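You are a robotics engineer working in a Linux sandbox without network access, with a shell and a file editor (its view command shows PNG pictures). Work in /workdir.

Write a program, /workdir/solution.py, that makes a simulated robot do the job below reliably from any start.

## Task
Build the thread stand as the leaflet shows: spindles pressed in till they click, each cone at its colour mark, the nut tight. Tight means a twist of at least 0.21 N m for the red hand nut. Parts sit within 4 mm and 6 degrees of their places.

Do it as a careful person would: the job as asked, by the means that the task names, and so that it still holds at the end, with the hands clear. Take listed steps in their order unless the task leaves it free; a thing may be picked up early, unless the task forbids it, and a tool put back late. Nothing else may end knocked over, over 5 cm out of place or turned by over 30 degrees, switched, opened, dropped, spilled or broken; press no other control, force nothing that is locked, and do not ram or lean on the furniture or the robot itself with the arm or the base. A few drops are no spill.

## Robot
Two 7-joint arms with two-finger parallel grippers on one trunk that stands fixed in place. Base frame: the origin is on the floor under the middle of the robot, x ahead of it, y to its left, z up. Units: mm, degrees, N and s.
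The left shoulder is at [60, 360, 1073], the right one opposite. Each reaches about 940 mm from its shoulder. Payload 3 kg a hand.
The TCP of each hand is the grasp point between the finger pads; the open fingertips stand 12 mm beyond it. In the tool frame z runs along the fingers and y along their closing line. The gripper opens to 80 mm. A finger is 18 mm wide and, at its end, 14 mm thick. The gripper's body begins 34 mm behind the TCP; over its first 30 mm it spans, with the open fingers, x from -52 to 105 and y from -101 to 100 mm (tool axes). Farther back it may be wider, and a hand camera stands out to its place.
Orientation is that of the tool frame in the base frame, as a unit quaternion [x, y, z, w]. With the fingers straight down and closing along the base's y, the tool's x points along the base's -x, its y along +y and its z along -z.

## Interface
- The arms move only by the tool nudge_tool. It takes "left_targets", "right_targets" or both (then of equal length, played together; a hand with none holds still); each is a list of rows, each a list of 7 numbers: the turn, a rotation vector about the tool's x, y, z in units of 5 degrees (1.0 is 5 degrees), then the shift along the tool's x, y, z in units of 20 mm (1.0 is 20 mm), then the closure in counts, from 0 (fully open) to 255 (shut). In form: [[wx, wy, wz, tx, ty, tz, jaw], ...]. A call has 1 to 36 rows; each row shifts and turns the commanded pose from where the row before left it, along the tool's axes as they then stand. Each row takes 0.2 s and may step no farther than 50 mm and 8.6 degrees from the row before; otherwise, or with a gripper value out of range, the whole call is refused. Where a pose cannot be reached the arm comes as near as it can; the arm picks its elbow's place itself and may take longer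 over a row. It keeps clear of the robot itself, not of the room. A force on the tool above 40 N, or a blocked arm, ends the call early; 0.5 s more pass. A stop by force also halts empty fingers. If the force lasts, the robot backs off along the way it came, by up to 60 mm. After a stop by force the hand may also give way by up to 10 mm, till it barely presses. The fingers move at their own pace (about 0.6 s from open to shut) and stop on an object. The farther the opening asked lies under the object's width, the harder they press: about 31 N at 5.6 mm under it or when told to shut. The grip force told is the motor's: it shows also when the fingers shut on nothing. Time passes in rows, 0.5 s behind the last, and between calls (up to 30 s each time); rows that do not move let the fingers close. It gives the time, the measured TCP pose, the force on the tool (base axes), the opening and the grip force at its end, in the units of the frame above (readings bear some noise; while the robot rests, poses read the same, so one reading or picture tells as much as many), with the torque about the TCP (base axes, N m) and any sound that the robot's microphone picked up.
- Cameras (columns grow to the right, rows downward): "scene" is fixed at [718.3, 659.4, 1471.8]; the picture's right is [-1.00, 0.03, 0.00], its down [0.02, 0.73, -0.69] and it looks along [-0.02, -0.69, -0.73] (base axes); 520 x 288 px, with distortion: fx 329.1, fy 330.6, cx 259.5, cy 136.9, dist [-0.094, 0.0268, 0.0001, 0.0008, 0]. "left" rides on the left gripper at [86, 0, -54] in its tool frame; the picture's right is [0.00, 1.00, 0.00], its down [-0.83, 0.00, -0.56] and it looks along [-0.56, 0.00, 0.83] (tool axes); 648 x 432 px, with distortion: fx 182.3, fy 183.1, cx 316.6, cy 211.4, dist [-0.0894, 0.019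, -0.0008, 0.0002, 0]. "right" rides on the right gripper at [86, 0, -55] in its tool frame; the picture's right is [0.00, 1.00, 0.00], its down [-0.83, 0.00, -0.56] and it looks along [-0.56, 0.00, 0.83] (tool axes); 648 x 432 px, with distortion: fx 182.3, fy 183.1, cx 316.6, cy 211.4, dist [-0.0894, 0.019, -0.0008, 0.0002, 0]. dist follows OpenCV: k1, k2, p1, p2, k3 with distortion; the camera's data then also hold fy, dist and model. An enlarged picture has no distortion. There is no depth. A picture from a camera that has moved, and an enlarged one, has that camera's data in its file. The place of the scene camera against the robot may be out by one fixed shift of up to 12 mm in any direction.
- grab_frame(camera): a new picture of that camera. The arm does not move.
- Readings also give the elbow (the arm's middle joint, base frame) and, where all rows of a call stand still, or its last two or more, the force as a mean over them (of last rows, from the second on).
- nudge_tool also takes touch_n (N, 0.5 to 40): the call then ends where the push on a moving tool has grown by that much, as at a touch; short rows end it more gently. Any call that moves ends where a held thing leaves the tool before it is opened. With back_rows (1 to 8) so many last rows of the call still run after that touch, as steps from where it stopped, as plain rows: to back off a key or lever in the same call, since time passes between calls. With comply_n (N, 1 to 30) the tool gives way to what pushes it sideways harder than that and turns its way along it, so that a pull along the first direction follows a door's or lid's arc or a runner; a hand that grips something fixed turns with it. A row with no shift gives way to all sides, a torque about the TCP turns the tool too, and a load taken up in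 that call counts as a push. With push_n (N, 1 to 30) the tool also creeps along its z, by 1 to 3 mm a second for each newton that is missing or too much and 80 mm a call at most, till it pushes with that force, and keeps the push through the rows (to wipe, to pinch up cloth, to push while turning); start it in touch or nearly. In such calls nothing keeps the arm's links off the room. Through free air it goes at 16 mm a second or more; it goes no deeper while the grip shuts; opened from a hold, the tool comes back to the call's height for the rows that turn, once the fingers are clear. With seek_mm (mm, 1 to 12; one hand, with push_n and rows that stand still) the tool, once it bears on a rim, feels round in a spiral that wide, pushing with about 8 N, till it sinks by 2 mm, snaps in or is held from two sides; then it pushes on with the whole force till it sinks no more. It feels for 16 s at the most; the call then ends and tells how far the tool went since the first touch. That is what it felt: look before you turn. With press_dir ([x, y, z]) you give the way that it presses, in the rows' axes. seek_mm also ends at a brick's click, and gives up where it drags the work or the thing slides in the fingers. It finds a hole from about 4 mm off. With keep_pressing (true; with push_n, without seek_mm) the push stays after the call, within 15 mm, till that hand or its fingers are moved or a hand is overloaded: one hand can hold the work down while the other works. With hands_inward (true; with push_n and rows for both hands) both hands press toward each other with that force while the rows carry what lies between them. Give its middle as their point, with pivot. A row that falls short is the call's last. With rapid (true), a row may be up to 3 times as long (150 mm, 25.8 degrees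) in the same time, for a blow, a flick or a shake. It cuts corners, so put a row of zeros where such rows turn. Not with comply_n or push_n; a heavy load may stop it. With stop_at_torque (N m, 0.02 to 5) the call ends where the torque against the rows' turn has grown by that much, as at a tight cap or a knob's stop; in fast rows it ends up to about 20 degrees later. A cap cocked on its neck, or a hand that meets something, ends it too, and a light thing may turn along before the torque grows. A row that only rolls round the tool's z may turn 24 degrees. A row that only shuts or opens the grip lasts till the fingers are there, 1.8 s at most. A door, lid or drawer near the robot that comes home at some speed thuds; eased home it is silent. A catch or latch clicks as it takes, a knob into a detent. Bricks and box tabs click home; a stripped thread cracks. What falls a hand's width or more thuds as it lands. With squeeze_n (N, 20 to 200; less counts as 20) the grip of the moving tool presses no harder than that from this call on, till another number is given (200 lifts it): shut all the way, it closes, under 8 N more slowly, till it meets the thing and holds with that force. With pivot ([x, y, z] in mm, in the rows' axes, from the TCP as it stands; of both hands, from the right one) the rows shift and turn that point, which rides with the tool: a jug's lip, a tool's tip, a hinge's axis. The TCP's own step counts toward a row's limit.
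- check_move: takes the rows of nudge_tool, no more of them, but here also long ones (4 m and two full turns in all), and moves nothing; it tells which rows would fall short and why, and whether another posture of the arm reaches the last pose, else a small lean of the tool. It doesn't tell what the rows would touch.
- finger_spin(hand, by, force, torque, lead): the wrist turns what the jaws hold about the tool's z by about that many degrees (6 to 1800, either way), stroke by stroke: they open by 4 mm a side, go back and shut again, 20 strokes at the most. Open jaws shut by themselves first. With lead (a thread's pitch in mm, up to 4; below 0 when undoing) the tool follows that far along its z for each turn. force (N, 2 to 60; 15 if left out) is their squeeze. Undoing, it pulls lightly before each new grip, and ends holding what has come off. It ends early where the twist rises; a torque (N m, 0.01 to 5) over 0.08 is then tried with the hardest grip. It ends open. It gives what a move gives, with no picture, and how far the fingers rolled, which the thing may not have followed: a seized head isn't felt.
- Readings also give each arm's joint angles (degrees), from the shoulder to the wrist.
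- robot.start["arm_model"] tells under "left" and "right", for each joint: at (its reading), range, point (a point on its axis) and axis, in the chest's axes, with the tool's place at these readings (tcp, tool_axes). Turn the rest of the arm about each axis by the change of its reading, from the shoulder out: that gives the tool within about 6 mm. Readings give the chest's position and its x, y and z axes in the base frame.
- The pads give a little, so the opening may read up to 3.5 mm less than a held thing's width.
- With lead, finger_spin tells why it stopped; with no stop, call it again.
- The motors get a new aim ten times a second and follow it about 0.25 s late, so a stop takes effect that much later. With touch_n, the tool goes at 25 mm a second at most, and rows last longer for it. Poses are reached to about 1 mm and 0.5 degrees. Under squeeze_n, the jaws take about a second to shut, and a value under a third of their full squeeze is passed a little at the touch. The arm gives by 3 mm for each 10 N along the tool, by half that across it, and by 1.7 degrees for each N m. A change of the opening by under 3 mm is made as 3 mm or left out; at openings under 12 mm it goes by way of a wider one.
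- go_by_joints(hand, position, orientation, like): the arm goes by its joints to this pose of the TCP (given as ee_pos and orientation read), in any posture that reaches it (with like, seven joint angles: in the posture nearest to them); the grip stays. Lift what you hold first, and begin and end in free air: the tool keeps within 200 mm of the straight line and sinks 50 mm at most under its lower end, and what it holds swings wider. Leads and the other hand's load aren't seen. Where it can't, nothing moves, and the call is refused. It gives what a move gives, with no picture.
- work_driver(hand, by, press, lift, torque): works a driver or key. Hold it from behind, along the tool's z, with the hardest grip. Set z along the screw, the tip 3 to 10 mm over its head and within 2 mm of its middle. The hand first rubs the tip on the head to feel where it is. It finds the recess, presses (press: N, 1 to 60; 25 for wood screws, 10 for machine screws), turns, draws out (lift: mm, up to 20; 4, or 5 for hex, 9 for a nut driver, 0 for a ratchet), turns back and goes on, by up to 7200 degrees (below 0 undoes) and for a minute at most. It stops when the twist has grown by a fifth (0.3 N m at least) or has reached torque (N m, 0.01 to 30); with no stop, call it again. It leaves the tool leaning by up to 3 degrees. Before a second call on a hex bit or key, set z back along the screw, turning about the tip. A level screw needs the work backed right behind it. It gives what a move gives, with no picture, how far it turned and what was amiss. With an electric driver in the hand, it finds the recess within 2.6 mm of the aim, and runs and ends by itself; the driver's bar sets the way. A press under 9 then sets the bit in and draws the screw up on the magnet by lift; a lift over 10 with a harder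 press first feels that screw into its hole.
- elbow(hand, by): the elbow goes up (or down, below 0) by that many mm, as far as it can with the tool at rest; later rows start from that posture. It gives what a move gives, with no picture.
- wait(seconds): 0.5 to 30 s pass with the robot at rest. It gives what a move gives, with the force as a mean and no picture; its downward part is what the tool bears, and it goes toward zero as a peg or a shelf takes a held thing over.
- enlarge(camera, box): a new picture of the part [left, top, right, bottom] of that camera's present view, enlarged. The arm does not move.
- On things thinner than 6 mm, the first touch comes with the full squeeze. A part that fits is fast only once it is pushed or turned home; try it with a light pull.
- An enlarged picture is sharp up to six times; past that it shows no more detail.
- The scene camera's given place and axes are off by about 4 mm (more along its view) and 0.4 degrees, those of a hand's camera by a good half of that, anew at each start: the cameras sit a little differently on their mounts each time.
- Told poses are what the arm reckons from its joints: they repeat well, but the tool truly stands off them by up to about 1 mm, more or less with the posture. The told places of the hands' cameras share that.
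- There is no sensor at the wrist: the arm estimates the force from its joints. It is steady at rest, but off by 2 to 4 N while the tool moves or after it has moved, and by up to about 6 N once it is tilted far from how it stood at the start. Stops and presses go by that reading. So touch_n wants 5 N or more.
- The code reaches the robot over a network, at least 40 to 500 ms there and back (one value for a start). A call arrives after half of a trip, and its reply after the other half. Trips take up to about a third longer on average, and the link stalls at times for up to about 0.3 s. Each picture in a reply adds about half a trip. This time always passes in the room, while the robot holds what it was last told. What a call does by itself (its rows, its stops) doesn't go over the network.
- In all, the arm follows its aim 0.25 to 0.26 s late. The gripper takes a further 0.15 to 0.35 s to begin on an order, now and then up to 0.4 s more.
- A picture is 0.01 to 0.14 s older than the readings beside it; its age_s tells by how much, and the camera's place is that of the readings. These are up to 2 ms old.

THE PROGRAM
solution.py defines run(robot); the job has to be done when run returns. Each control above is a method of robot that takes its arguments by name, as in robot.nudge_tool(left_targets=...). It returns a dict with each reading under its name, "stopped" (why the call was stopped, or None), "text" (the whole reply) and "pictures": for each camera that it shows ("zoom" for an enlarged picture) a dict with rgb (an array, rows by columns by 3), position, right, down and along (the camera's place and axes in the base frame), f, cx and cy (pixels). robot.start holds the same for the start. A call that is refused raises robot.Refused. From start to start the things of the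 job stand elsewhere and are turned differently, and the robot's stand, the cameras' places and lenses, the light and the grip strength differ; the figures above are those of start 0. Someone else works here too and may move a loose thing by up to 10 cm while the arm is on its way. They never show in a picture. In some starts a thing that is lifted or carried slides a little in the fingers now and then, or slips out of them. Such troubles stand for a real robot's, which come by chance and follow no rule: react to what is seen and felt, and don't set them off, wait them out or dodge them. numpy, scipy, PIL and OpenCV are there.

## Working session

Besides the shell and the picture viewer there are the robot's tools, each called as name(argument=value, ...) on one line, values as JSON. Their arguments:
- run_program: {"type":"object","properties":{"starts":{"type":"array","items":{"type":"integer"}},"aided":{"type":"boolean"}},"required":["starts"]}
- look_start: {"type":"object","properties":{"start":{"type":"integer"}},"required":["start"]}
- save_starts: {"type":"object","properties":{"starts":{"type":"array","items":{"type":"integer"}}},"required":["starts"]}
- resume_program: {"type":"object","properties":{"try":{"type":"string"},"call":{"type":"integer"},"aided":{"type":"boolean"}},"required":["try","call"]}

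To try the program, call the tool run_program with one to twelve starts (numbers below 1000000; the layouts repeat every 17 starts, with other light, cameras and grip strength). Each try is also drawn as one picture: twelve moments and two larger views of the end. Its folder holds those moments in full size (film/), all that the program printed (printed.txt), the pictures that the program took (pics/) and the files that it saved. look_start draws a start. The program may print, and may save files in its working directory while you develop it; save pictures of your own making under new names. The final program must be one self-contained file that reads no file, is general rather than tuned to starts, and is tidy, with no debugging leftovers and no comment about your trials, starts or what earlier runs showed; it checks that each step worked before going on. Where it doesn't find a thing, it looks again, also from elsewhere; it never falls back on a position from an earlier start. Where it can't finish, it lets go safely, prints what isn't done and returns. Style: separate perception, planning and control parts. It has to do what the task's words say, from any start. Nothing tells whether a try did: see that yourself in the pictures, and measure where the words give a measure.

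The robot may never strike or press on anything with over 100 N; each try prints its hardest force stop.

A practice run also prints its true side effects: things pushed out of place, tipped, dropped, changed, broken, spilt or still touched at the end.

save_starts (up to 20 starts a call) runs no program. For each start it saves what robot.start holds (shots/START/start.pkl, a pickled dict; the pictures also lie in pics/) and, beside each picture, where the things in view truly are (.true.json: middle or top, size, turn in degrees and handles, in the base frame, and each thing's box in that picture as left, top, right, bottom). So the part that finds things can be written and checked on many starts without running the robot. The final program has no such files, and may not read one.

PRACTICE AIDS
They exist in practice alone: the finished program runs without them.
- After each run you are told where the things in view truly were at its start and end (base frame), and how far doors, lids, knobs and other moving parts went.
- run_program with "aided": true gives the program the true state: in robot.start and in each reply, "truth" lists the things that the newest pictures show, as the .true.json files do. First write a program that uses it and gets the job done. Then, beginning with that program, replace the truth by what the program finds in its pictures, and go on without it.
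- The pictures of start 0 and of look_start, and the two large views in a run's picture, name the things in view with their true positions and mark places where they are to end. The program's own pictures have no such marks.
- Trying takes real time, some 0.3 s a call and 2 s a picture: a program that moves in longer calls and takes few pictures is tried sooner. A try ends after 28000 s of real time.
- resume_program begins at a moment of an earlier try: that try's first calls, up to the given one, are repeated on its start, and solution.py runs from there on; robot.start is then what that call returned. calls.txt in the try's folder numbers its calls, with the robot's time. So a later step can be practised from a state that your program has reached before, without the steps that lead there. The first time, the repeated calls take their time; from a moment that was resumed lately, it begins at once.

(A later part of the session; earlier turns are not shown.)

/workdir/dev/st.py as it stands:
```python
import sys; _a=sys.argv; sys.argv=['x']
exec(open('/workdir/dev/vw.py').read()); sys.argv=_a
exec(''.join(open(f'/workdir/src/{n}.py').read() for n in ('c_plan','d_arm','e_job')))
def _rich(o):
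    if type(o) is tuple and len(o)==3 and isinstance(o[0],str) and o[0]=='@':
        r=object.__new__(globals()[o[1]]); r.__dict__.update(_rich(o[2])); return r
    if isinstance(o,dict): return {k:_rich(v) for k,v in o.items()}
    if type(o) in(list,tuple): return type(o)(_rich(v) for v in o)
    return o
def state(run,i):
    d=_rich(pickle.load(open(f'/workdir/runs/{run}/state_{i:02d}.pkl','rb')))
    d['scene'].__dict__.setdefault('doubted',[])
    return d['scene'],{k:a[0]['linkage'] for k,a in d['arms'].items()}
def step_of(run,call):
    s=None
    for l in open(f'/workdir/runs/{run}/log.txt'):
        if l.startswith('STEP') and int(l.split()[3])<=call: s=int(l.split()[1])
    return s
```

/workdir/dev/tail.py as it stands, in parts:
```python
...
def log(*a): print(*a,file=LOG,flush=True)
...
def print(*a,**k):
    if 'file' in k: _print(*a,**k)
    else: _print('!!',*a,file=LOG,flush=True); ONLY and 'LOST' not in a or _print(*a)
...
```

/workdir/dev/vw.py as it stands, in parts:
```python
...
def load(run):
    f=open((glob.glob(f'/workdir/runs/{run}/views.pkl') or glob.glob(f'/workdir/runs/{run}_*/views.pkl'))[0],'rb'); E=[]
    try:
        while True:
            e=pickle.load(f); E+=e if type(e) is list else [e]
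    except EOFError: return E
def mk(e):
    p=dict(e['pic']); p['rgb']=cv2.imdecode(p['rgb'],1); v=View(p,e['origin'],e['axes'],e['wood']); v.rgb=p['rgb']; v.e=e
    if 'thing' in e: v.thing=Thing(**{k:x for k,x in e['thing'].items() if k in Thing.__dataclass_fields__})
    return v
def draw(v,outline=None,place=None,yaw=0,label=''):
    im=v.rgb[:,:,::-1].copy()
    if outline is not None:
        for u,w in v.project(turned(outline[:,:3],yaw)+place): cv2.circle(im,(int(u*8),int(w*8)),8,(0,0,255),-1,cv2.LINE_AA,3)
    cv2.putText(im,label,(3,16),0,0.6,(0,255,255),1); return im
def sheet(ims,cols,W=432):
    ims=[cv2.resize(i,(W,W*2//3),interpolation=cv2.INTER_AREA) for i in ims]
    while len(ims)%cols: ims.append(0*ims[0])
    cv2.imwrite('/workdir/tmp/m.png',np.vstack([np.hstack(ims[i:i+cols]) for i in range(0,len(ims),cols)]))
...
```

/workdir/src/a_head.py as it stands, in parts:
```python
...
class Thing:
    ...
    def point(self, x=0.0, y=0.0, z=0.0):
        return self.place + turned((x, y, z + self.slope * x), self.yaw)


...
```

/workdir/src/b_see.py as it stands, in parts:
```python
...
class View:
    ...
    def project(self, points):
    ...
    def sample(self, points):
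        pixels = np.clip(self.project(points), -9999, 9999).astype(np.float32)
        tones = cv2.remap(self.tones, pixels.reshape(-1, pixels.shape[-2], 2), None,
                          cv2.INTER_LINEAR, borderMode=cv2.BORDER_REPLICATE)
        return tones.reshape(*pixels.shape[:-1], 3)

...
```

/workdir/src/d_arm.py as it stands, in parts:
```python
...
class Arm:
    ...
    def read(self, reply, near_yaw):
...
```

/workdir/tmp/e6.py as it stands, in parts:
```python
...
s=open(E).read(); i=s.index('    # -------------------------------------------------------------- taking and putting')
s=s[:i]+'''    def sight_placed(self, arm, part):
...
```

run_program(starts=[1,3,5,8,10,12,14], aided=true)

```text
start 1: the program ran to its end; ended at 2306 s after 986 calls; force stops 0; side effects: none; picture: runs/032_start1/film.png
truly, at the start (base frame, mm): stand base middle [789.0, 7.0, 762.0], turned -91.0 degrees; black cone plate middle [577.0, -177.0, 745.0], turned -99.0 degrees; cone holder middle [609.0, 102.0, 757.0], turned -84.0 degrees; red thread cone middle [610.0, 306.0, 794.0], turned -113.0 degrees; black cone plate middle [623.0, -347.0, 745.0], turned -117.0 degrees; cone holder middle [682.0, 74.0, 757.0], turned -81.0 degrees; white thread cone middle [798.0, 247.0, 794.0], turned -89.0 degrees; black cone plate middle [659.0, -213.0, 745.0], turned -104.0 degrees; cone holder middle [694.0, -6.0, 757.0], turned -82.0 degrees; blue thread cone middle [767.0, 369.0, 794.0], turned -121.0 degrees; black cone plate middle [716.0, -306.0, 745.0], turned -121.0 degrees; cone holder middle [621.0, -65.0, 757.0], turned -95.0 degrees; yellow thread cone middle [699.0, 272.0, 794.0], turned -74.0 degrees; square mast middle [826.0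, -203.0, 851.0], turned -79.0 degrees; thread guide bar middle [557.0, 11.0, 746.0], turned -87.0 degrees; spindle middle [835.0, -247.0, 795.0], turned -79.0 degrees
truly, at the end (base frame, mm): stand base middle [789.0, 7.0, 762.0], turned -91.0 degrees; black cone plate middle [801.0, 131.0, 777.0], turned -95.0 degrees; cone holder middle [799.0, 58.0, 799.0], turned -55.0 degrees; red thread cone middle [610.0, 306.0, 794.0], turned -113.0 degrees; black cone plate middle [794.0, -118.0, 777.0], turned -43.0 degrees; white thread cone middle [602.0, -234.0, 763.0], turned 164.0 degrees; black cone plate middle [799.0, 59.0, 777.0], turned -66.0 degrees; cone holder middle [801.0, 131.0, 799.0], turned -99.0 degrees; blue thread cone middle [796.0, -46.0, 836.0], turned -152.0 degrees; black cone plate middle [797.0, -46.0, 777.0], turned -97.0 degrees; yellow thread cone middle [796.0, -116.0, 836.0], turned -122.0 degrees; square mast middle [797.0, 7.0, 862.0], turned -89.0 degrees; thread guide bar middle [797.0, 7.0, 952.0], turned 87.0 degrees; spindle middle [799.0, 58.0, 806.0], turned -9.0 degrees; spindle middle [801.0, 130.0, 806.0], turned -45.0 degrees; red hand nut middle [797.0, 7.0, 966.0], turned -153.0 degrees
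LOST no white cone is to be had

start 3: the program ran to its end; ended at 2102 s after 918 calls; force stops 0; side effects: none; picture: runs/032_start3/film.png
truly, at the start (base frame, mm): stand base middle [822.0, -3.0, 762.0], turned -96.0 degrees; black cone plate middle [579.0, -196.0, 745.0], turned -99.0 degrees; cone holder middle [711.0, 118.0, 757.0], turned -76.0 degrees; red thread cone middle [732.0, 315.0, 794.0], turned -83.0 degrees; black cone plate middle [645.0, -307.0, 745.0], turned -101.0 degrees; cone holder middle [676.0, 25.0, 757.0], turned -72.0 degrees; white thread cone middle [881.0, 246.0, 794.0], turned -69.0 degrees; black cone plate middle [750.0, -220.0, 745.0], turned -86.0 degrees; cone holder middle [681.0, -33.0, 757.0], turned -97.0 degrees; blue thread cone middle [881.0, 342.0, 794.0], turned -67.0 degrees; black cone plate middle [727.0, -315.0, 745.0], turned -94.0 degrees; cone holder middle [713.0, -130.0, 757.0], turned -91.0 degrees; yellow thread cone middle [779.0, 224.0, 794.0], turned -114.0 degrees; square mast middle [834.0, -248.0, 851.0], turned -91.0 degrees; thread guide bar middle [608.0, 19.0, 746.0], turned -84.0 degrees; spindle middle [833.0, -293.0, 795.0], turned -91.0 degrees
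truly, at the end (base frame, mm): stand base middle [822.0, -3.0, 762.0], turned -96.0 degrees; black cone plate middle [843.0, 119.0, 777.0], turned -75.0 degrees; red thread cone middle [841.0, 119.0, 836.0], turned -43.0 degrees; black cone plate middle [826.0, -55.0, 777.0], turned -81.0 degrees; white thread cone middle [836.0, 49.0, 836.0], turned -83.0 degrees; black cone plate middle [835.0, 48.0, 777.0], turned -17.0 degrees; blue thread cone middle [826.0, -56.0, 836.0], turned -98.0 degrees; black cone plate middle [819.0, -128.0, 777.0], turned -29.0 degrees; yellow thread cone middle [820.0, -127.0, 836.0], turned 51.0 degrees; square mast middle [830.0, -4.0, 862.0], turned -95.0 degrees; thread guide bar middle [830.0, -4.0, 952.0], turned 85.0 degrees; red hand nut middle [830.0, -4.0, 966.0], turned -155.0 degrees; pin block middle [832.0, -338.0, 752.0], turned -91.0 degrees

start 5: the program ran to its end; ended at 2447 s after 1097 calls; force stops 0; side effects: none; picture: runs/032_start5/film.png
truly, at the start (base frame, mm): stand base middle [779.0, 26.0, 762.0], turned -89.0 degrees; black cone plate middle [591.0, -207.0, 745.0], turned -108.0 degrees; cone holder middle [637.0, 85.0, 757.0], turned -98.0 degrees; red thread cone middle [712.0, 317.0, 794.0], turned -122.0 degrees; black cone plate middle [611.0, -326.0, 745.0], turned -71.0 degrees; cone holder middle [660.0, 24.0, 757.0], turned -96.0 degrees; white thread cone middle [843.0, 251.0, 794.0], turned -101.0 degrees; black cone plate middle [708.0, -222.0, 745.0], turned -94.0 degrees; cone holder middle [655.0, -45.0, 757.0], turned -83.0 degrees; blue thread cone middle [924.0, 318.0, 794.0], turned -71.0 degrees; black cone plate middle [770.0, -322.0, 745.0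], turned -98.0 degrees; cone holder middle [623.0, -127.0, 757.0], turned -105.0 degrees; yellow thread cone middle [697.0, 235.0, 794.0], turned -94.0 degrees; square mast middle [850.0, -264.0, 851.0], turned -83.0 degrees; thread guide bar middle [559.0, 27.0, 746.0], turned -94.0 degrees; spindle middle [855.0, -308.0, 795.0], turned -83.0 degrees
truly, at the end (base frame, mm): stand base middle [779.0, 26.0, 762.0], turned -89.0 degrees; black cone plate middle [784.0, 150.0, 777.0], turned -106.0 degrees; cone holder middle [786.0, 79.0, 799.0], turned -60.0 degrees; red thread cone middle [712.0, 317.0, 794.0], turned -122.0 degrees; black cone plate middle [789.0, -98.0, 777.0], turned -4.0 degrees; white thread cone middle [784.0, 149.0, 836.0], turned -106.0 degrees; black cone plate middle [788.0, -26.0, 777.0], turned -73.0 degrees; blue thread cone middle [787.0, -26.0, 836.0], turned 59.0 degrees; black cone plate middle [786.0, 78.0, 777.0], turned -102.0 degrees; yellow thread cone middle [790.0, -100.0, 836.0], turned 40.0 degrees; square mast middle [787.0, 26.0, 862.0], turned -88.0 degrees; thread guide bar middle [787.0, 26.0, 952.0], turned 91.0 degrees; spindle middle [786.0, 78.0, 806.0], turned -48.0 degrees; red hand nut middle [787.0, 26.0, 966.0], turned -170.0 degrees; pin block middle [860.0, -353.0, 752.0], turned -83.0 degrees
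LOST no white cone is to be had

start 8: the program ran to its end; ended at 1498 s after 701 calls; force stops 0; side effects: none; picture: runs/032_start8/film.png
truly, at the start (base frame, mm): stand base middle [811.0, 9.0, 762.0], turned -80.0 degrees; black cone plate middle [606.0, -189.0, 745.0], turned -90.0 degrees; cone holder middle [628.0, 90.0, 757.0], turned -61.0 degrees; red thread cone middle [581.0, 308.0, 794.0], turned -101.0 degrees; black cone plate middle [620.0, -304.0, 745.0], turned -83.0 degrees; cone holder middle [686.0, 49.0, 757.0], turned -78.0 degrees; white thread cone middle [839.0, 234.0, 794.0], turned -91.0 degrees; black cone plate middle [685.0, -218.0, 745.0], turned -96.0 degrees; cone holder middle [642.0, -39.0, 757.0], turned -94.0 degrees; blue thread cone middle [881.0, 317.0, 794.0], turned -78.0 degrees; black cone plate middle [736.0, -343.0, 745.0], turned -80.0 degrees; cone holder middle [623.0, -125.0, 757.0], turned -100.0 degrees; yellow thread cone middle [720.0, 243.0, 794.0], turned -79.0 degrees; square mast middle [834.0, -220.0, 851.0], turned -92.0 degrees; thread guide bar middle [563.0, -5.0, 746.0], turned -84.0 degrees; spindle middle [833.0, -265.0, 795.0], turned -92.0 degrees
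truly, at the end (base frame, mm): stand base middle [811.0, 9.0, 762.0], turned -80.0 degrees; black cone plate middle [841.0, -111.0, 777.0], turned -55.0 degrees; cone holder middle [828.0, -40.0, 799.0], turned -64.0 degrees; red thread cone middle [581.0, 308.0, 794.0], turned -101.0 degrees; black cone plate middle [829.0, -40.0, 777.0], turned -23.0 degrees; white thread cone middle [839.0, 234.0, 794.0], turned -91.0 degrees; black cone plate middle [798.0, 133.0, 777.0], turned -65.0 degrees; cone holder middle [811.0, 62.0, 799.0], turned -94.0 degrees; blue thread cone middle [909.0, 132.0, 763.0], turned -99.0 degrees; black cone plate middle [810.0, 62.0, 777.0], turned -24.0 degrees; cone holder middle [797.0, 133.0, 799.0], turned -74.0 degrees; yellow thread cone middle [841.0, -110.0, 836.0], turned -134.0 degrees; square mast middle [819.0, 11.0, 862.0], turned -77.0 degrees; thread guide bar middle [819.0, 11.0, 952.0], turned 100.0 degrees; spindle middle [828.0, -40.0, 806.0], turned -77.0 degrees; spindle middle [810.0, 62.0, 806.0], turned -7.0 degrees
LOST no blue cone is to be had

start 10: the program ran to its end; ended at 2178 s after 946 calls; force stops 0; side effects: none; picture: runs/032_start10/film.png
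truly, at the start (base frame, mm): stand base middle [772.0, 19.0, 762.0], turned -90.0 degrees; black cone plate middle [622.0, -193.0, 745.0], turned -88.0 degrees; cone holder middle [648.0, 110.0, 757.0], turned -94.0 degrees; red thread cone middle [708.0, 324.0, 794.0], turned -99.0 degrees; black cone plate middle [619.0, -320.0, 745.0], turned -101.0 degrees; cone holder middle [641.0, 51.0, 757.0], turned -95.0 degrees; white thread cone middle [942.0, 197.0, 794.0], turned -115.0 degrees; black cone plate middle [759.0, -199.0, 745.0], turned -101.0 degrees; cone holder middle [661.0, -39.0, 757.0], turned -113.0 degrees; blue thread cone middle [801.0, 372.0, 794.0], turned -103.0 degrees; black cone plate middle [758.0, -345.0, 745.0], turned -116.0 degrees; cone holder middle [680.0, -122.0, 757.0], turned -93.0 degrees; yellow thread cone middle [695.0, 236.0, 794.0], turned -93.0 degrees; square mast middle [859.0, -214.0, 851.0], turned -91.0 degrees; thread guide bar middle [582.0, 26.0, 746.0], turned -88.0 degrees; spindle middle [858.0, -259.0, 795.0], turned -91.0 degrees
truly, at the end (base frame, mm): stand base middle [772.0, 19.0, 762.0], turned -90.0 degrees; black cone plate middle [780.0, 143.0, 777.0], turned -56.0 degrees; red thread cone middle [708.0, 324.0, 794.0], turned -99.0 degrees; black cone plate middle [781.0, -34.0, 777.0], turned -121.0 degrees; cone holder middle [780.0, 70.0, 799.0], turned -97.0 degrees; white thread cone middle [757.0, 106.0, 797.0], turned -110.0 degrees; black cone plate middle [781.0, -106.0, 777.0], turned -81.0 degrees; cone holder middle [780.0, 143.0, 799.0], turned -92.0 degrees; blue thread cone middle [781.0, -34.0, 836.0], turned -138.0 degrees; black cone plate middle [780.0, 70.0, 777.0],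 turned -65.0 degrees; cone holder middle [677.0, 37.0, 754.0], turned 100.0 degrees; yellow thread cone middle [784.0, -107.0, 836.0], turned -117.0 degrees; square mast middle [780.0, 19.0, 862.0], turned -92.0 degrees; thread guide bar middle [780.0, 19.0, 952.0], turned 91.0 degrees; spindle middle [780.0, 70.0, 806.0], turned -66.0 degrees; spindle middle [780.0, 143.0, 806.0], turned -56.0 degrees
LOST no holder is to be had
LOST no white cone is to be had

start 12: the program ran to its end; ended at 1925 s after 873 calls; force stops 0; side effects: none; picture: runs/032_start12/film.png
truly, at the start (base frame, mm): stand base middle [777.0, 8.0, 762.0], turned -93.0 degrees; black cone plate middle [562.0, -176.0, 745.0], turned -93.0 degrees; cone holder middle [662.0, 145.0, 757.0], turned -88.0 degrees; red thread cone middle [646.0, 344.0, 794.0], turned -73.0 degrees; black cone plate middle [583.0, -281.0, 745.0], turned -71.0 degrees; cone holder middle [662.0, 77.0, 757.0], turned -106.0 degrees; white thread cone middle [805.0, 225.0, 794.0], turned -81.0 degrees; black cone plate middle [642.0, -177.0, 745.0], turned -88.0 degrees; cone holder middle [638.0, -36.0, 757.0], turned -71.0 degrees; blue thread cone middle [807.0, 319.0, 794.0], turned -93.0 degrees; black cone plate middle [720.0, -335.0, 745.0], turned -76.0 degrees; cone holder middle [742.0, -192.0, 757.0], turned -74.0 degrees; yellow thread cone middle [689.0, 258.0, 794.0], turned -90.0 degrees; square mast middle [851.0, -211.0, 851.0], turned -95.0 degrees; thread guide bar middle [556.0, 35.0, 746.0], turned -90.0 degrees; spindle middle [847.0, -256.0, 795.0], turned -95.0 degrees
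truly, at the end (base frame, mm): stand base middle [777.0, 8.0, 762.0], turned -93.0 degrees; black cone plate middle [792.0, 131.0, 777.0], turned -70.0 degrees; red thread cone middle [792.0, 130.0, 836.0], turned -36.0 degrees; black cone plate middle [780.0, -117.0, 777.0], turned -9.0 degrees; white thread cone middle [786.0, 61.0, 836.0], turned -93.0 degrees; black cone plate middle [782.0, -44.0, 777.0], turned -54.0 degrees; blue thread cone middle [782.0, -45.0, 836.0], turned 153.0 degrees; black cone plate middle [788.0, 60.0, 777.0], turned -48.0 degrees; yellow thread cone middle [781.0, -116.0, 836.0], turned -112.0 degrees; square mast middle [785.0, 7.0, 862.0], turned -92.0 degrees; thread guide bar middle [785.0, 7.0, 952.0], turned 88.0 degrees; red hand nut middle [785.0, 7.0, 966.0], turned -175.0 degrees; pin block middle [843.0, -301.0, 752.0], turned -95.0 degrees

start 14: the program ran to its end; ended at 1198 s after 483 calls; force stops 0; side effects: none; picture: runs/032_start14/film.png
truly, at the start (base frame, mm): stand base middle [793.0, 6.0, 762.0], turned -102.0 degrees; black cone plate middle [650.0, -215.0, 745.0], turned -82.0 degrees; cone holder middle [622.0, 119.0, 757.0], turned -107.0 degrees; red thread cone middle [581.0, 308.0, 794.0], turned -101.0 degrees; black cone plate middle [634.0, -303.0, 745.0], turned -99.0 degrees; cone holder middle [632.0, 52.0, 757.0], turned -82.0 degrees; white thread cone middle [791.0, 246.0, 794.0], turned -113.0 degrees; black cone plate middle [730.0, -210.0, 745.0], turned -90.0 degrees; cone holder middle [672.0, -34.0, 757.0], turned -85.0 degrees; blue thread cone middle [701.0, 354.0, 794.0], turned -90.0 degrees; black cone plate middle [731.0, -339.0, 745.0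], turned -86.0 degrees; cone holder middle [660.0, -90.0, 757.0], turned -72.0 degrees; yellow thread cone middle [705.0, 223.0, 794.0], turned -78.0 degrees; square mast middle [893.0, -218.0, 851.0], turned -112.0 degrees; thread guide bar middle [565.0, -35.0, 746.0], turned -92.0 degrees; spindle middle [876.0, -260.0, 795.0], turned -112.0 degrees
truly, at the end (base frame, mm): stand base middle [793.0, 6.0, 762.0], turned -102.0 degrees; black cone plate middle [827.0, 126.0, 777.0], turned -54.0 degrees; cone holder middle [685.0, -107.0, 754.0], turned -27.0 degrees; red thread cone middle [581.0, 308.0, 794.0], turned -101.0 degrees; black cone plate middle [776.0, -117.0, 777.0], turned -26.0 degrees; cone holder middle [827.0, 126.0, 799.0], turned -68.0 degrees; white thread cone middle [791.0, 246.0, 794.0], turned -113.0 degrees; black cone plate middle [813.0, 55.0, 777.0], turned -77.0 degrees; cone holder middle [812.0, 56.0, 799.0], turned -91.0 degrees; blue thread cone middle [670.0, 130.0, 794.0], turned 123.0 degrees; black cone plate middle [790.0, -46.0, 777.0], turned -69.0 degrees; cone holder middle [790.0, -46.0, 799.0], turned -54.0 degrees; yellow thread cone middle [777.0, -118.0, 836.0], turned -125.0 degrees; square mast middle [893.0, -218.0, 851.0], turned -112.0 degrees; thread guide bar middle [565.0, -35.0, 746.0], turned -92.0 degrees; spindle middle [791.0, -46.0, 806.0], turned -95.0 degrees
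LOST no holder is to be had
LOST the hand was stopped on its way
LOST the hand was stopped on its way
LOST the hand was stopped on its way
LOST the hand was stopped on its way
```

```bash
cd /workdir; cat > dev/lost.sh <<'EOF'
#!/bin/bash
# the story of each step that ended LOST
for d in /workdir/runs/$1*; do echo "=== $(basename $d) drops $(grep -c 'NOTE sabotage' $d/log.txt)"
grep -iE "^(====|!!|NOTE|RECOVER|PICK| note)" $d/log.txt | sed -E 's/np.float64\(([-0-9]+)[.0-9]*\)/\1/g; s/Grip\(side=.(.)[a-z]*., lean=([-0-9.]*), behind=([-0-9.]*), above=([0-9.]*)\).*/\1 \2/; s/Trying again: //; s/NOTE //; s/([0-9])\.[0-9]?([] ,])/\1\2/g; s/ +/ /g' | grep -vE "RECOVER \[\]|posture|!! dropped" | awk '/^====/{n=0} {k=$0; sub(/fallen [0-9]+/,"",k); if(!(k in s)||/^====/){b[n++]=$0; s[k]=1}} /LOST/{st=n>'${N:-9}'?n-'${N:-9}':0; print b[0]; for(i=st>1?st:1;i<n;i++) print "  " b[i]; n=0}' | cut -c1-${W:-150}; done
EOF
chmod +x dev/lost.sh; for s in 1 5 8 10; do N=8 dev/lost.sh 032_start$s | awk '/^=== /{c++} c==1'; done
```

```text
=== 032_start1 drops 8
==== ('cone', 52, 'white')
   note fallen 185 white fallen cone [830 68 756 ] -84 0 q 0.51 False [([799, 58, 799], -55, 0), ([799, 59, 777], -66, 0)]
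   note fallen 191 white fallen cone [762 40 756 ] -87 0 q 0.52 False []
   note fallen 194 white fallen cone [766 97 756 ] 84 0 q 0.49 False []
   note fallen 200 white fallen cone [ 602 -234 740] 87 0 q 0.52 False [([602, -234, 763], 164, 95)]
   note fallen 203 white fallen cone [754 -15 756 ] 84 0 q 0.47 False []
   note fallen 206 white fallen cone [560 5 753 ] -84 0 q 0.34 False []
   note fallen 209 white fallen cone [828 68 769] -84 0 q 0.54 False [([799, 58, 799], -55, 0), ([799, 59, 777], -66, 0)]
  !! LOST no white cone is to be had
=== 032_start5 drops 9
==== ('cone', 52, 'white')
   note fallen 233 white fallen cone [566 114 753] 75 0 q 0.41 False []
   note fallen 237 white fallen cone [748 132 756 ] -87 0 q 0.45 False [([784, 150, 777], -106, 0), ([784, 149, 836], -106, 0)]
   note fallen 240 white fallen cone [752 106 772] 75 0 q 0.30 False []
   note fallen 243 white fallen cone [750 34 756 ] -84 0 q 0.47 False []
   note fallen 248 white fallen cone [744 -3 756 ] 84 0 q 0.51 False []
   note fallen 251 white fallen cone [558 20 753 ] -84 0 q 0.38 False []
   note fallen 254 white fallen cone [566 115 753 ] 84 0 q 0.38 False []
  !! LOST no white cone is to be had
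=== 032_start8 drops 6
==== ('cone', -52, 'blue')
  PICK blue cone [881 316 740 ] l 30
  sabotage [819 102 986 -15 30 ] 0.0
  fallen 119 blue fallen cone [912 130 740 ] -11 0 q 0.74 True [([909, 132, 763], -99, 95)]
  RECOVER [('blue thread cone', [909, 132, 763], -99, 95)]
  fallen 121 blue fallen cone [912 131 740 ] -11 0 q 0.74 True [([909, 132, 763], -99, 95)]
  !! no blue cone is to be had.
  !! LOST no blue cone is to be had
=== 032_start10 drops 6
==== ('holder', -124.0)
   note fallen 98 fallen holder [578 147 753 ] -90 0 q 0.38 False []
   note fallen 102 fallen holder [578 147 753 ] -90 0 q 0.39 False []
   note fallen 105 fallen holder [730 12 756] 45 0 q 0.35 False []
   note fallen 110 fallen holder [578 147 753 ] -90 0 q 0.41 False []
   note fallen 113 fallen holder [582 49 753 ] -90 0 q 0.44 False []
   note fallen 116 fallen holder [580 50 753 ] -90 0 q 0.41 False []
   note fallen 119 fallen holder [584 2 753] -90 0 q 0.42 False []
  !! LOST no holder is to be had
==== ('cone', 52, 'white')
   note fallen 219 white fallen cone [738 -33 756 ] -90 0 q 0.51 False []
   note fallen 222 white fallen cone [734 119 767] 9 0 q 0.43 False [([758, 106, 798], -116, 67)]
   note fallen 225 white fallen cone [814 -88 789] -81 0 q 0.50 False [([782, -106, 777], -81, 0), ([784, -107, 836], -117, 0)]
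   note fallen 228 white fallen cone [770 44 780] 0 0 q 0.40 False [([780, 70, 799], -96, 0), ([780, 70, 777], -64, 0)]
   note fallen 231 white fallen cone [582 20 753 ] -84 0 q 0.36 False []
   note fallen 234 white fallen cone [580 112 753 ] 84 0 q 0.40 False []
   note fallen 237 white fallen cone [734 -54 756] -90 0 q 0.51 False []
  !! LOST no white cone is to be had
```

```bash
cd /workdir && N=6 dev/lost.sh 032_start14 | head -18; grep -m3 -B1 "stopped on its way" runs/032_start14/log.txt | cut -c1-330; for s in 3 12; do grep -c "NOTE sabotage" runs/032_start$s/log.txt; done; for d in runs/032*; do awk '/==== \(.nut/{p=1} p' $d/log.txt | grep -E "^(!!|RECOVER \[\(.red hand|NOTE take)" | grep -v "!! \[" | sed -E 's/np.float64\(([-0-9]+)[.0-9]*\)/\1/g; s/Trying again: //' | cut -c1-70 | tr '\n' ';'; echo; done
```

```text
=== 032_start14 drops 5
==== ('holder', -124.0)
  fallen 82 fallen holder [ 684 -108 740 ] -117 0 q 0.60 True [([685, -107, 754], -27, 95)]
  !! no holder is to be had.
  RECOVER [('cone holder', [685, -107, 754], -27, 95)]
  fallen 86 fallen holder [ 684 -107 740 ] -118 0 q 0.61 True [([685, -107, 754], -27, 95)]
  fallen 94 fallen holder [ 684 -107 740 ] -118 0 q 0.60 True [([685, -107, 754], -27, 95)]
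  !! LOST no holder is to be had
==== ('cone', -52, 'blue')
  fallen 117 blue fallen cone [656 -8 740 ] 168 0 q 0.72 True [([660, -10, 763], -102, 95)]
  RECOVER [('cone holder', [685, -107, 754], -27, 95), ('blue thread cone', [660, -10, 763], -102, 95)]
  fallen 119 blue fallen cone [656 -9 740 ] 168 0 q 0.72 True [([660, -10, 763], -102, 95)]
  take blue fallen cone l 71.5
  !! the hand was stopped on its way.
  !! LOST the hand was stopped on its way
==== ('mast',)
==== ('bar',)
==== ('nut',)
    461 l [ 700.  480. 1050.   20.   20.] e [ -34.4 -166.4  -76.3  -20.1    7.9] F [ 0.4  1.8 -2.6] T -0.1 g 56.3 q27,-22  ['left hand out of reach, approached as far as the arm can: row 9 (row 9: joint 5, 6 at its end (1 is at the shoulder); short by 36.']
!! Trying again: the hand was stopped on its way.
    462 l [ 690.  230. 1010.    0.   25.] e [-22.4  74.7 -34.4  -0.1   3.4] F [ 1.5  1.7 -1.5] T -0.01 g 56.3 q28,-23  ['left hand out of reach, approached as far as the arm can: row 4 (row 4: joint 5, 6 at its end (1 is at the shoulder); short by 22.']
!! Trying again: the hand was stopped on its way.
    463 l [ 690.  230. 1010.    0.   25.] e [-21.3  66.5 -32.3  -0.1   3.4] F [ 1.   1.8 -2.5] T -0.03 g 56.3 q28,-24  ['left hand out of reach, approached as far as the arm can: row 4 (row 4: joint 5, 6 at its end (1 is at the shoulder); short by 20.']
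!! Trying again: the hand was stopped on its way.
11
7
!! dropped 795.;!! dropped 815.;!! dropped 834.;

!! the nut slipped out of the fingers.;
!! the hand was stopped on its way.;!! the hand was stopped on its way.;!! the hand was stopped on its way.;!! LOST the hand was stopped on its way;!! The left hand could not be taken clear: the hand was stopped on its;!! The left hand could not be taken clear: the hand was stopped on its;
!! dropped 722.;!! dropped 744.;
```

```bash
cd /workdir && awk '/NOTE take blue/{p=1} p' runs/032_start14/log.txt | cut -c1-170 | head -16 | tail -9; awk '/==== \(.holder., -124/{p=1} p' runs/032_start10/log.txt | grep -E "survey|sabot|PICK" | cut -c1-70 | head -8;  awk '/==== \(.holder/{p=1} p' runs/032_start10/log.txt | grep -E "sabot|RECOVER|PICK|====" | sed -E 's/np.float64\(([-0-9]+)[.0-9]*\)/\1/g' | cut -c1-80 | head -12; cat > tmp/p3.py <<'EOF'
import sys; sys.argv=['x']
exec(open('/workdir/dev/st.py').read())
ims=[]
for r,i in (('032_start1',200),('032_start10',222)):
    v=mk(load(r)[i]); ims.append(draw(v,label=r[4:]))
    g=Thing(**v.e['guess'])
    if i==200: print(v.sample(np.array([[g.point(x,y,35) for x in (-30,0,30)] for y in (-14,0,14)])).reshape(-1,3).T)
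E=load('032_start10')
for i in range(92,100):
    v=mk(E[i])
    if v.dist is not None and len(ims)<4:
        u,w=v.project(np.array([677,37,750.])).astype(int); im=cv2.copyMakeBorder(v.rgb,100,100,100,100,0)[w+50:w+150,u+25:u+175]
        if im.size: v.rgb=cv2.resize(im,(480,320),interpolation=cv2.INTER_CUBIC); ims.append(draw(v,label=str(i)))
sheet(ims,4,320)
EOF
python3 tmp/p3.py
```

```text
    452 l [670.  130.  862.   40.   71.5] e [ 0.2 -0.3 -0.3 -0.  -0. ] F [ 2.6  2.3 -3.9] T 0.27 g 41.3 q44,-35  
    453 l [670.  130.  861.7  40.   71.5] e [ 0.2 -0.4  0.1 -0.  -0. ] F [ 2.6  2.3 -3.9] T 0.27 g 41.3 q44,-35  
    454 l [670.  130.  840.   40.   71.5] e [ 0.5 -0.2 -0.3 -0.  -0.2] F [ 1.4  1.6 -5.9] T 0.23 g 41.3 q47,-34  
    455 l [670.  130.  817.   40.   71.5] e [ 0.4 -0.1  6.5 -0.  -0. ] F [ 1.9  2.2 -3.7] T 0.13 g 41.3 q49,-34 touch ["stopped in row 10 (left hand): touch; cmd lies on 
    456 l [670.  130.  817.   40.   71.5] e [ 0.7  0.1  6.4 -0.1 -0.1] F [ 2.   1.8 -3.1] T 0.18 g 41.3 q49,-33 touch ["stopped in row 4 (left hand): touch; cmd lies on t
    457 l grip 56 56.3 [670.6 130.1 823.4  39.9  71.3] F [ 1.8  1.8 -3.5] T 0.16 
    458 l [670.  130.  876.7  40.   71.5] e [-0.2 -0.2 -0.4 -0.1 -0.1] F [ 1.8  1.5 -5.8] T 0.11 g 56.3 q42,-35  
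    459 l [633.6 143.7 896.7 -20.7  35. ] e [-0.3 -0.6 -0.1  0.1 -0.1] F [ 1.4  2.2 -2. ] T -0.03 g 56.3 q28,-10  
  see 120 blue cone [670. 130. 740.] d [-0.1 -0.1  0. ] yaw 0.0 q 0.90 [([670.0, 130.0], [740.0, 848.0], 123.0, 0)]
  survey 89 s0 p0 h0 c4 m1 b1 n1
  survey 90 s0 p0 h0 c4 m1 b1 n1
  survey 92 s0 p0 h0 c4 m1 b1 n1
  survey 93 s0 p0 h0 c4 m1 b1 n1
  survey 95 s0 p0 h1 c4 m1 b1 n1
  survey 96 s0 p0 h0 c4 m1 b1 n1
  survey 97 s0 p0 h0 c4 m1 b1 n1
  survey 99 s0 p0 h1 c4 m1 b1 n1
==== ('holder', 124.0)
PICK holder [ 679.6 -123.8  740. ] Grip(side='left', lean=25, behind=0, above=26
NOTE sabotage [739.5 128.9 897.9 -17.1  25. ] 0.0
RECOVER []
PICK holder [660.6 -39.9 740. ] Grip(side='left', lean=25, behind=0, above=26) [
NOTE sabotage [688.3  24.3 893.2 -28.4  24.8] 0.0
RECOVER []
PICK holder [664.1 -30.2 740. ] Grip(side='left', lean=25, behind=0, above=26) [
==== ('holder', 52.0)
PICK holder [648.3 109.3 740. ] Grip(side='right', lean=25, behind=0, above=26) 
NOTE sabotage [647.7 109.5 867.4  39.8  25. ] 0.0
RECOVER []
[[ 0.48  0.29  0.3   0.58  0.36  0.29  0.34  0.29  0.25]
 [-0.2  -0.19 -0.18 -0.21 -0.2  -0.2  -0.21 -0.2  -0.19]
 [-0.27 -0.26 -0.25 -0.29 -0.29 -0.27 -0.29 -0.28 -0.27]]
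```

View /workdir/tmp/m.png

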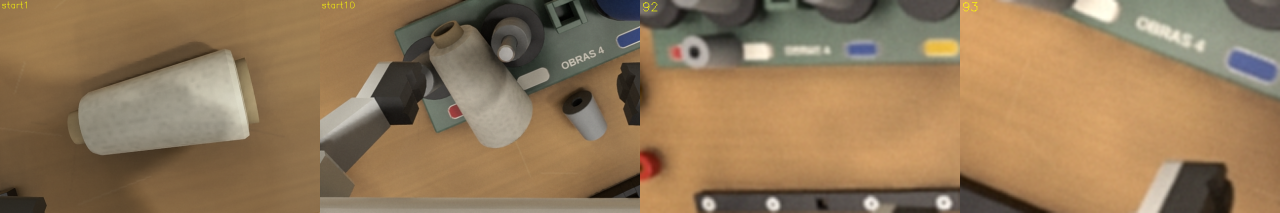

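```bash
cd /workdir; wc -l src/*.py dev/tail.py; cat dev/mk.sh; cat dev/ed.py; cat src/a_head.py
```

```text
   165 src/a_head.py
   548 src/b_see.py
   604 src/c_plan.py
   138 src/d_arm.py
   522 src/e_job.py
   143 dev/tail.py
  2120 total
#!/bin/bash
# usage: mk.sh [RESUME=path] [ONLY=list] [EXTRA=file]   (env)
cd /workdir
cat src/a_head.py src/b_see.py src/c_plan.py src/d_arm.py src/e_job.py > solution.py
if [ -z "$FINAL" ]; then
cat dev/tail.py >> solution.py
echo "RESUME='${RESUME}'; ONLY=[${ONLY}]" >> solution.py
[ -n "$EXTRA" ] && cat $EXTRA >> solution.py
fi
python3 -m py_compile solution.py
def sub(f,a,b,n=1):
    s=open(f).read(); assert s.count(a)>=1,(f,a); open(f,'w').write(s.replace(a,b) if n==0 else s.replace(a,b,n))
def cut(f,a,b,new=''):
    """replace from the start of a up to (not including) b; returns the old text"""
    s=open(f).read(); i=s.index(a); j=s.index(b,i+1) if b else len(s); open(f,'w').write(s[:i]+new+s[j:]); return s[i:j]
A,B,C,D,E,T=(*('/workdir/src/%s.py'%n for n in ('a_head','b_see','c_plan','d_arm','e_job')),'/workdir/dev/tail.py')
"""Builds the thread stand: spindles, plates, holders, cones, mast, guide bar and hand nut.

The hands lean outward, camera on the far side, which gives them the reach for the stand.
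A hand's pose is the array (x, y, z, yaw, lean); a thing's place is the middle of its foot.
"""
import copy
import itertools
import re
from dataclasses import dataclass

import cv2
import numpy as np
from scipy.spatial.transform import Rotation

# ------------------------------------------------------------------ the kit (mm)
TABLE = 740.0
WORK_AREA = (510.0, 1010.0, -560.0, 520.0)
SPARE_AREA = (570.0, 880.0, -400.0, 401.0)
BASE_TOP, BOSS_TOP, SOCKET_TOP = 16.0, 32.0, 44.0
ROW_X, MARK_X = 8.0, -41.0
STATIONS = (124.0, 52.0, -52.0, -124.0)
COLOURS = ("red", "white", "blue", "yellow")
RACK_FLOOR, RACK_PITCH = 5.0, 45.0
SPINDLE_LOOSE, SPINDLE_HOME, MAST_HOME = 23.0, 16.0, 16.0
MAST_SHOULDER, MAST_TENON, BAR_SEAT = 189.0, 200.0, 190.0
THREAD_PITCH, TIGHT = 1.25, 0.21
HEIGHT = {"plate": 10.0, "holder": 34.0, "cone": 108.0, "nut": 16.0, "bar": 12.0,
          "spindle": 100.0, "mast": 213.0, "rack": 25.0,
          "fallen spindle": 10.0, "fallen holder": 32.0, "fallen cone": 54.0, "fallen mast": 16.0,
          "tumbled plate": 56.0, "tumbled holder": 44.0, "tumbled nut": 34.0}
COUNT = {"spindle": 4, "plate": 4, "holder": 4, "cone": 4, "mast": 1, "bar": 1, "nut": 1}

# Things are stacks of upright rounded prisms: x, y, half length, half width, radius, top.
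SHAPES = {
    "plate": [(0, 0, 0, 0, 28, 10)],
    "holder": [(0, 0, 0, 0, 15, 34)],
    "cone": [(0, 0, 0, 0, 27, 35), (0, 0, 0, 0, 24, 70), (0, 0, 0, 0, 20.5, 98),
             (0, 0, 0, 0, 10, 108)],
    "nut": [(0, 0, 0, 0, 15, 16)],
    "bar": [(0, 0, 11, 140, 0, 13)],
    "spindle": [(0, 0, 0, 0, 5, 100)],
    "mast": [(0, 0, 8, 8, 0, MAST_SHOULDER), (0, 0, 5.5, 5.5, 0, MAST_TENON), (0, 0, 0, 0, 4, 213)],
    "rack": [(0, 0, 31, 115, 0, HEIGHT["rack"])],
    "base": [(0, 0, 55, 160, 0, BASE_TOP), (ROW_X, 0, 13.5, 13.5, 0, SOCKET_TOP),
             *((ROW_X, y, 0, 0, 12, BOSS_TOP) for y in STATIONS)],
    "leaflet": [(150 + low / 4, 0, 150 - low / 4, 220, 0, high)
                for low, high in itertools.pairwise((0, 20, 50, 90, 140, 200, 280, 400))],
    "fallen spindle": [(0, 0, 50, 5, 0, 10)],
    "fallen holder": [(0, 0, 17, 16, 0, 32)],
    "fallen cone": [(-36, 0, 18, 27, 0, 53), (0, 0, 18, 23.5, 0, 47), (36, 0, 18, 20, 0, 40)],
    "fallen mast": [(0, 0, 107, 8, 0, 16)],
    "tumbled plate": [(0, 0, 0, 0, 28, 56)],
    "tumbled holder": [(0, 0, 0, 0, 20, 44)],
    "tumbled nut": [(0, 0, 0, 0, 16, 34)],
    "mark": [(0, 0, 6.5, 16, 0, 1)],
}

# Parts that may be dropped: the radius at the foot, and the degrees by which the side tapers.
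# A fallen part lies on its side; its yaw and slope lead from its foot to its top.
# A tumbled part is a squat one at any tilt, taken for a ball; it rises along its yaw.
# The place of either is under its middle.
TAPERS = {"spindle": (5.0, 0.0), "holder": (16.5, 5.2), "cone": (27.0, 5.5), "mast": (8.0, 0.0),
          "plate": (27.7, 0.0), "nut": (14.8, 0.0)}
TILTS = {"plate": (0, 20, 35, 50, 65, 78, 90), "nut": (0, 30, 55, 90), "holder": (0, 30, 150, 180)}

# ------------------------------------------------------------------ the hand (tool frame, mm)
CAMERA_PLACE = np.array([85.5, 0.0, -54.3])
CAMERA_AXES = np.array([[0.0, 1.0, 0.0], [-0.8269, 0.0, -0.5624], [-0.5624, 0.0, 0.8269]])
FINGERTIP_DROP, LOWEST_TCP, WRIST_TO_TCP = 14.7, 16.0, 300.0
UP = np.array([0.0, 0.0, 1.0])


@dataclass(eq=False)
class Thing:
    kind: str
    place: np.ndarray
    yaw: float = 0.0
    colour: str = ""
    slope: float = 0.0
    tilt: float = 0.0

    @property
    def name(self):
        return f"{self.colour} {self.kind}".strip()

    @property
    def part(self):
        return self.kind.split()[-1]

    def point(self, x=0.0, y=0.0, z=0.0):
        return self.place + turned((x, y, z + self.slope * x), self.yaw)


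def radius_at(kind, height):
    radius, taper = TAPERS[kind]
    return radius - height * np.sin(np.radians(taper))


def heading(yaw):
    return np.array([np.cos(np.radians(yaw)), np.sin(np.radians(yaw)), 0.0])


def turned(points, yaw):
    return Rotation.from_euler("z", yaw, degrees=True).apply(points)


def bearing(vector):
    return np.degrees(np.arctan2(vector[..., 1], vector[..., 0]))


def wrap(angle, period=360.0):
    return (angle + period / 2) % period - period / 2


def apart(a, b):
    return float(np.hypot(a[0] - b[0], a[1] - b[1]))


def around(place, reach):
    return (max(place[0] - reach, WORK_AREA[0]), min(place[0] + reach, WORK_AREA[1]),
            max(place[1] - reach, WORK_AREA[2]), min(place[1] + reach, WORK_AREA[3]))


def within(place, area):
    return area[0] < place[0] < area[1] and area[2] < place[1] < area[3]


def attitude(poses):
    yaw, lean = np.asarray(poses)[..., 3], np.asarray(poses)[..., 4]
    return Rotation.from_euler("ZYX", np.stack([yaw, -lean, 180 + 0 * yaw], -1), degrees=True)


def shifted(pose, shift):
    return pose + np.r_[shift, 0.0, 0.0]


def prisms(things, swell=0.0):
    """Rows of x, y, yaw, half length, half width, radius and top, in the base frame."""
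    return np.array([(*thing.point(x, y)[:2], thing.yaw, length, width, radius + swell,
                      thing.place[2] + top)
                     for thing in things
                     for x, y, length, width, radius, top in SHAPES[thing.kind]]).reshape(-1, 7)


def underside(kind):
    """Points over the underside of a thing, from the middle of its foot."""
    def span(middle, half):
        return middle + np.linspace(-half, half, int(half / 7) + 2)

    return np.array([point for x, y, length, width, radius, _ in SHAPES[kind]
                     for point in itertools.product(span(x, length + radius), span(y, width + radius), [0.0])])


def floor(points, solids):
    """The height of what lies under each point: the top of a prism, or else the table."""
    return np.max([np.where(side_distance(points, prism) < 1e-9, prism[6], TABLE) for prism in solids], 0)


def side_distance(points, prism):
    x, y, yaw, length, width, radius, _ = prism
    offset = points[..., :2] - (x, y)
    along, across = (np.abs(offset @ heading(yaw + turn)[:2]) for turn in (0, 90))
    return np.hypot(np.maximum(along - length, 0), np.maximum(across - width, 0)) - radius
```

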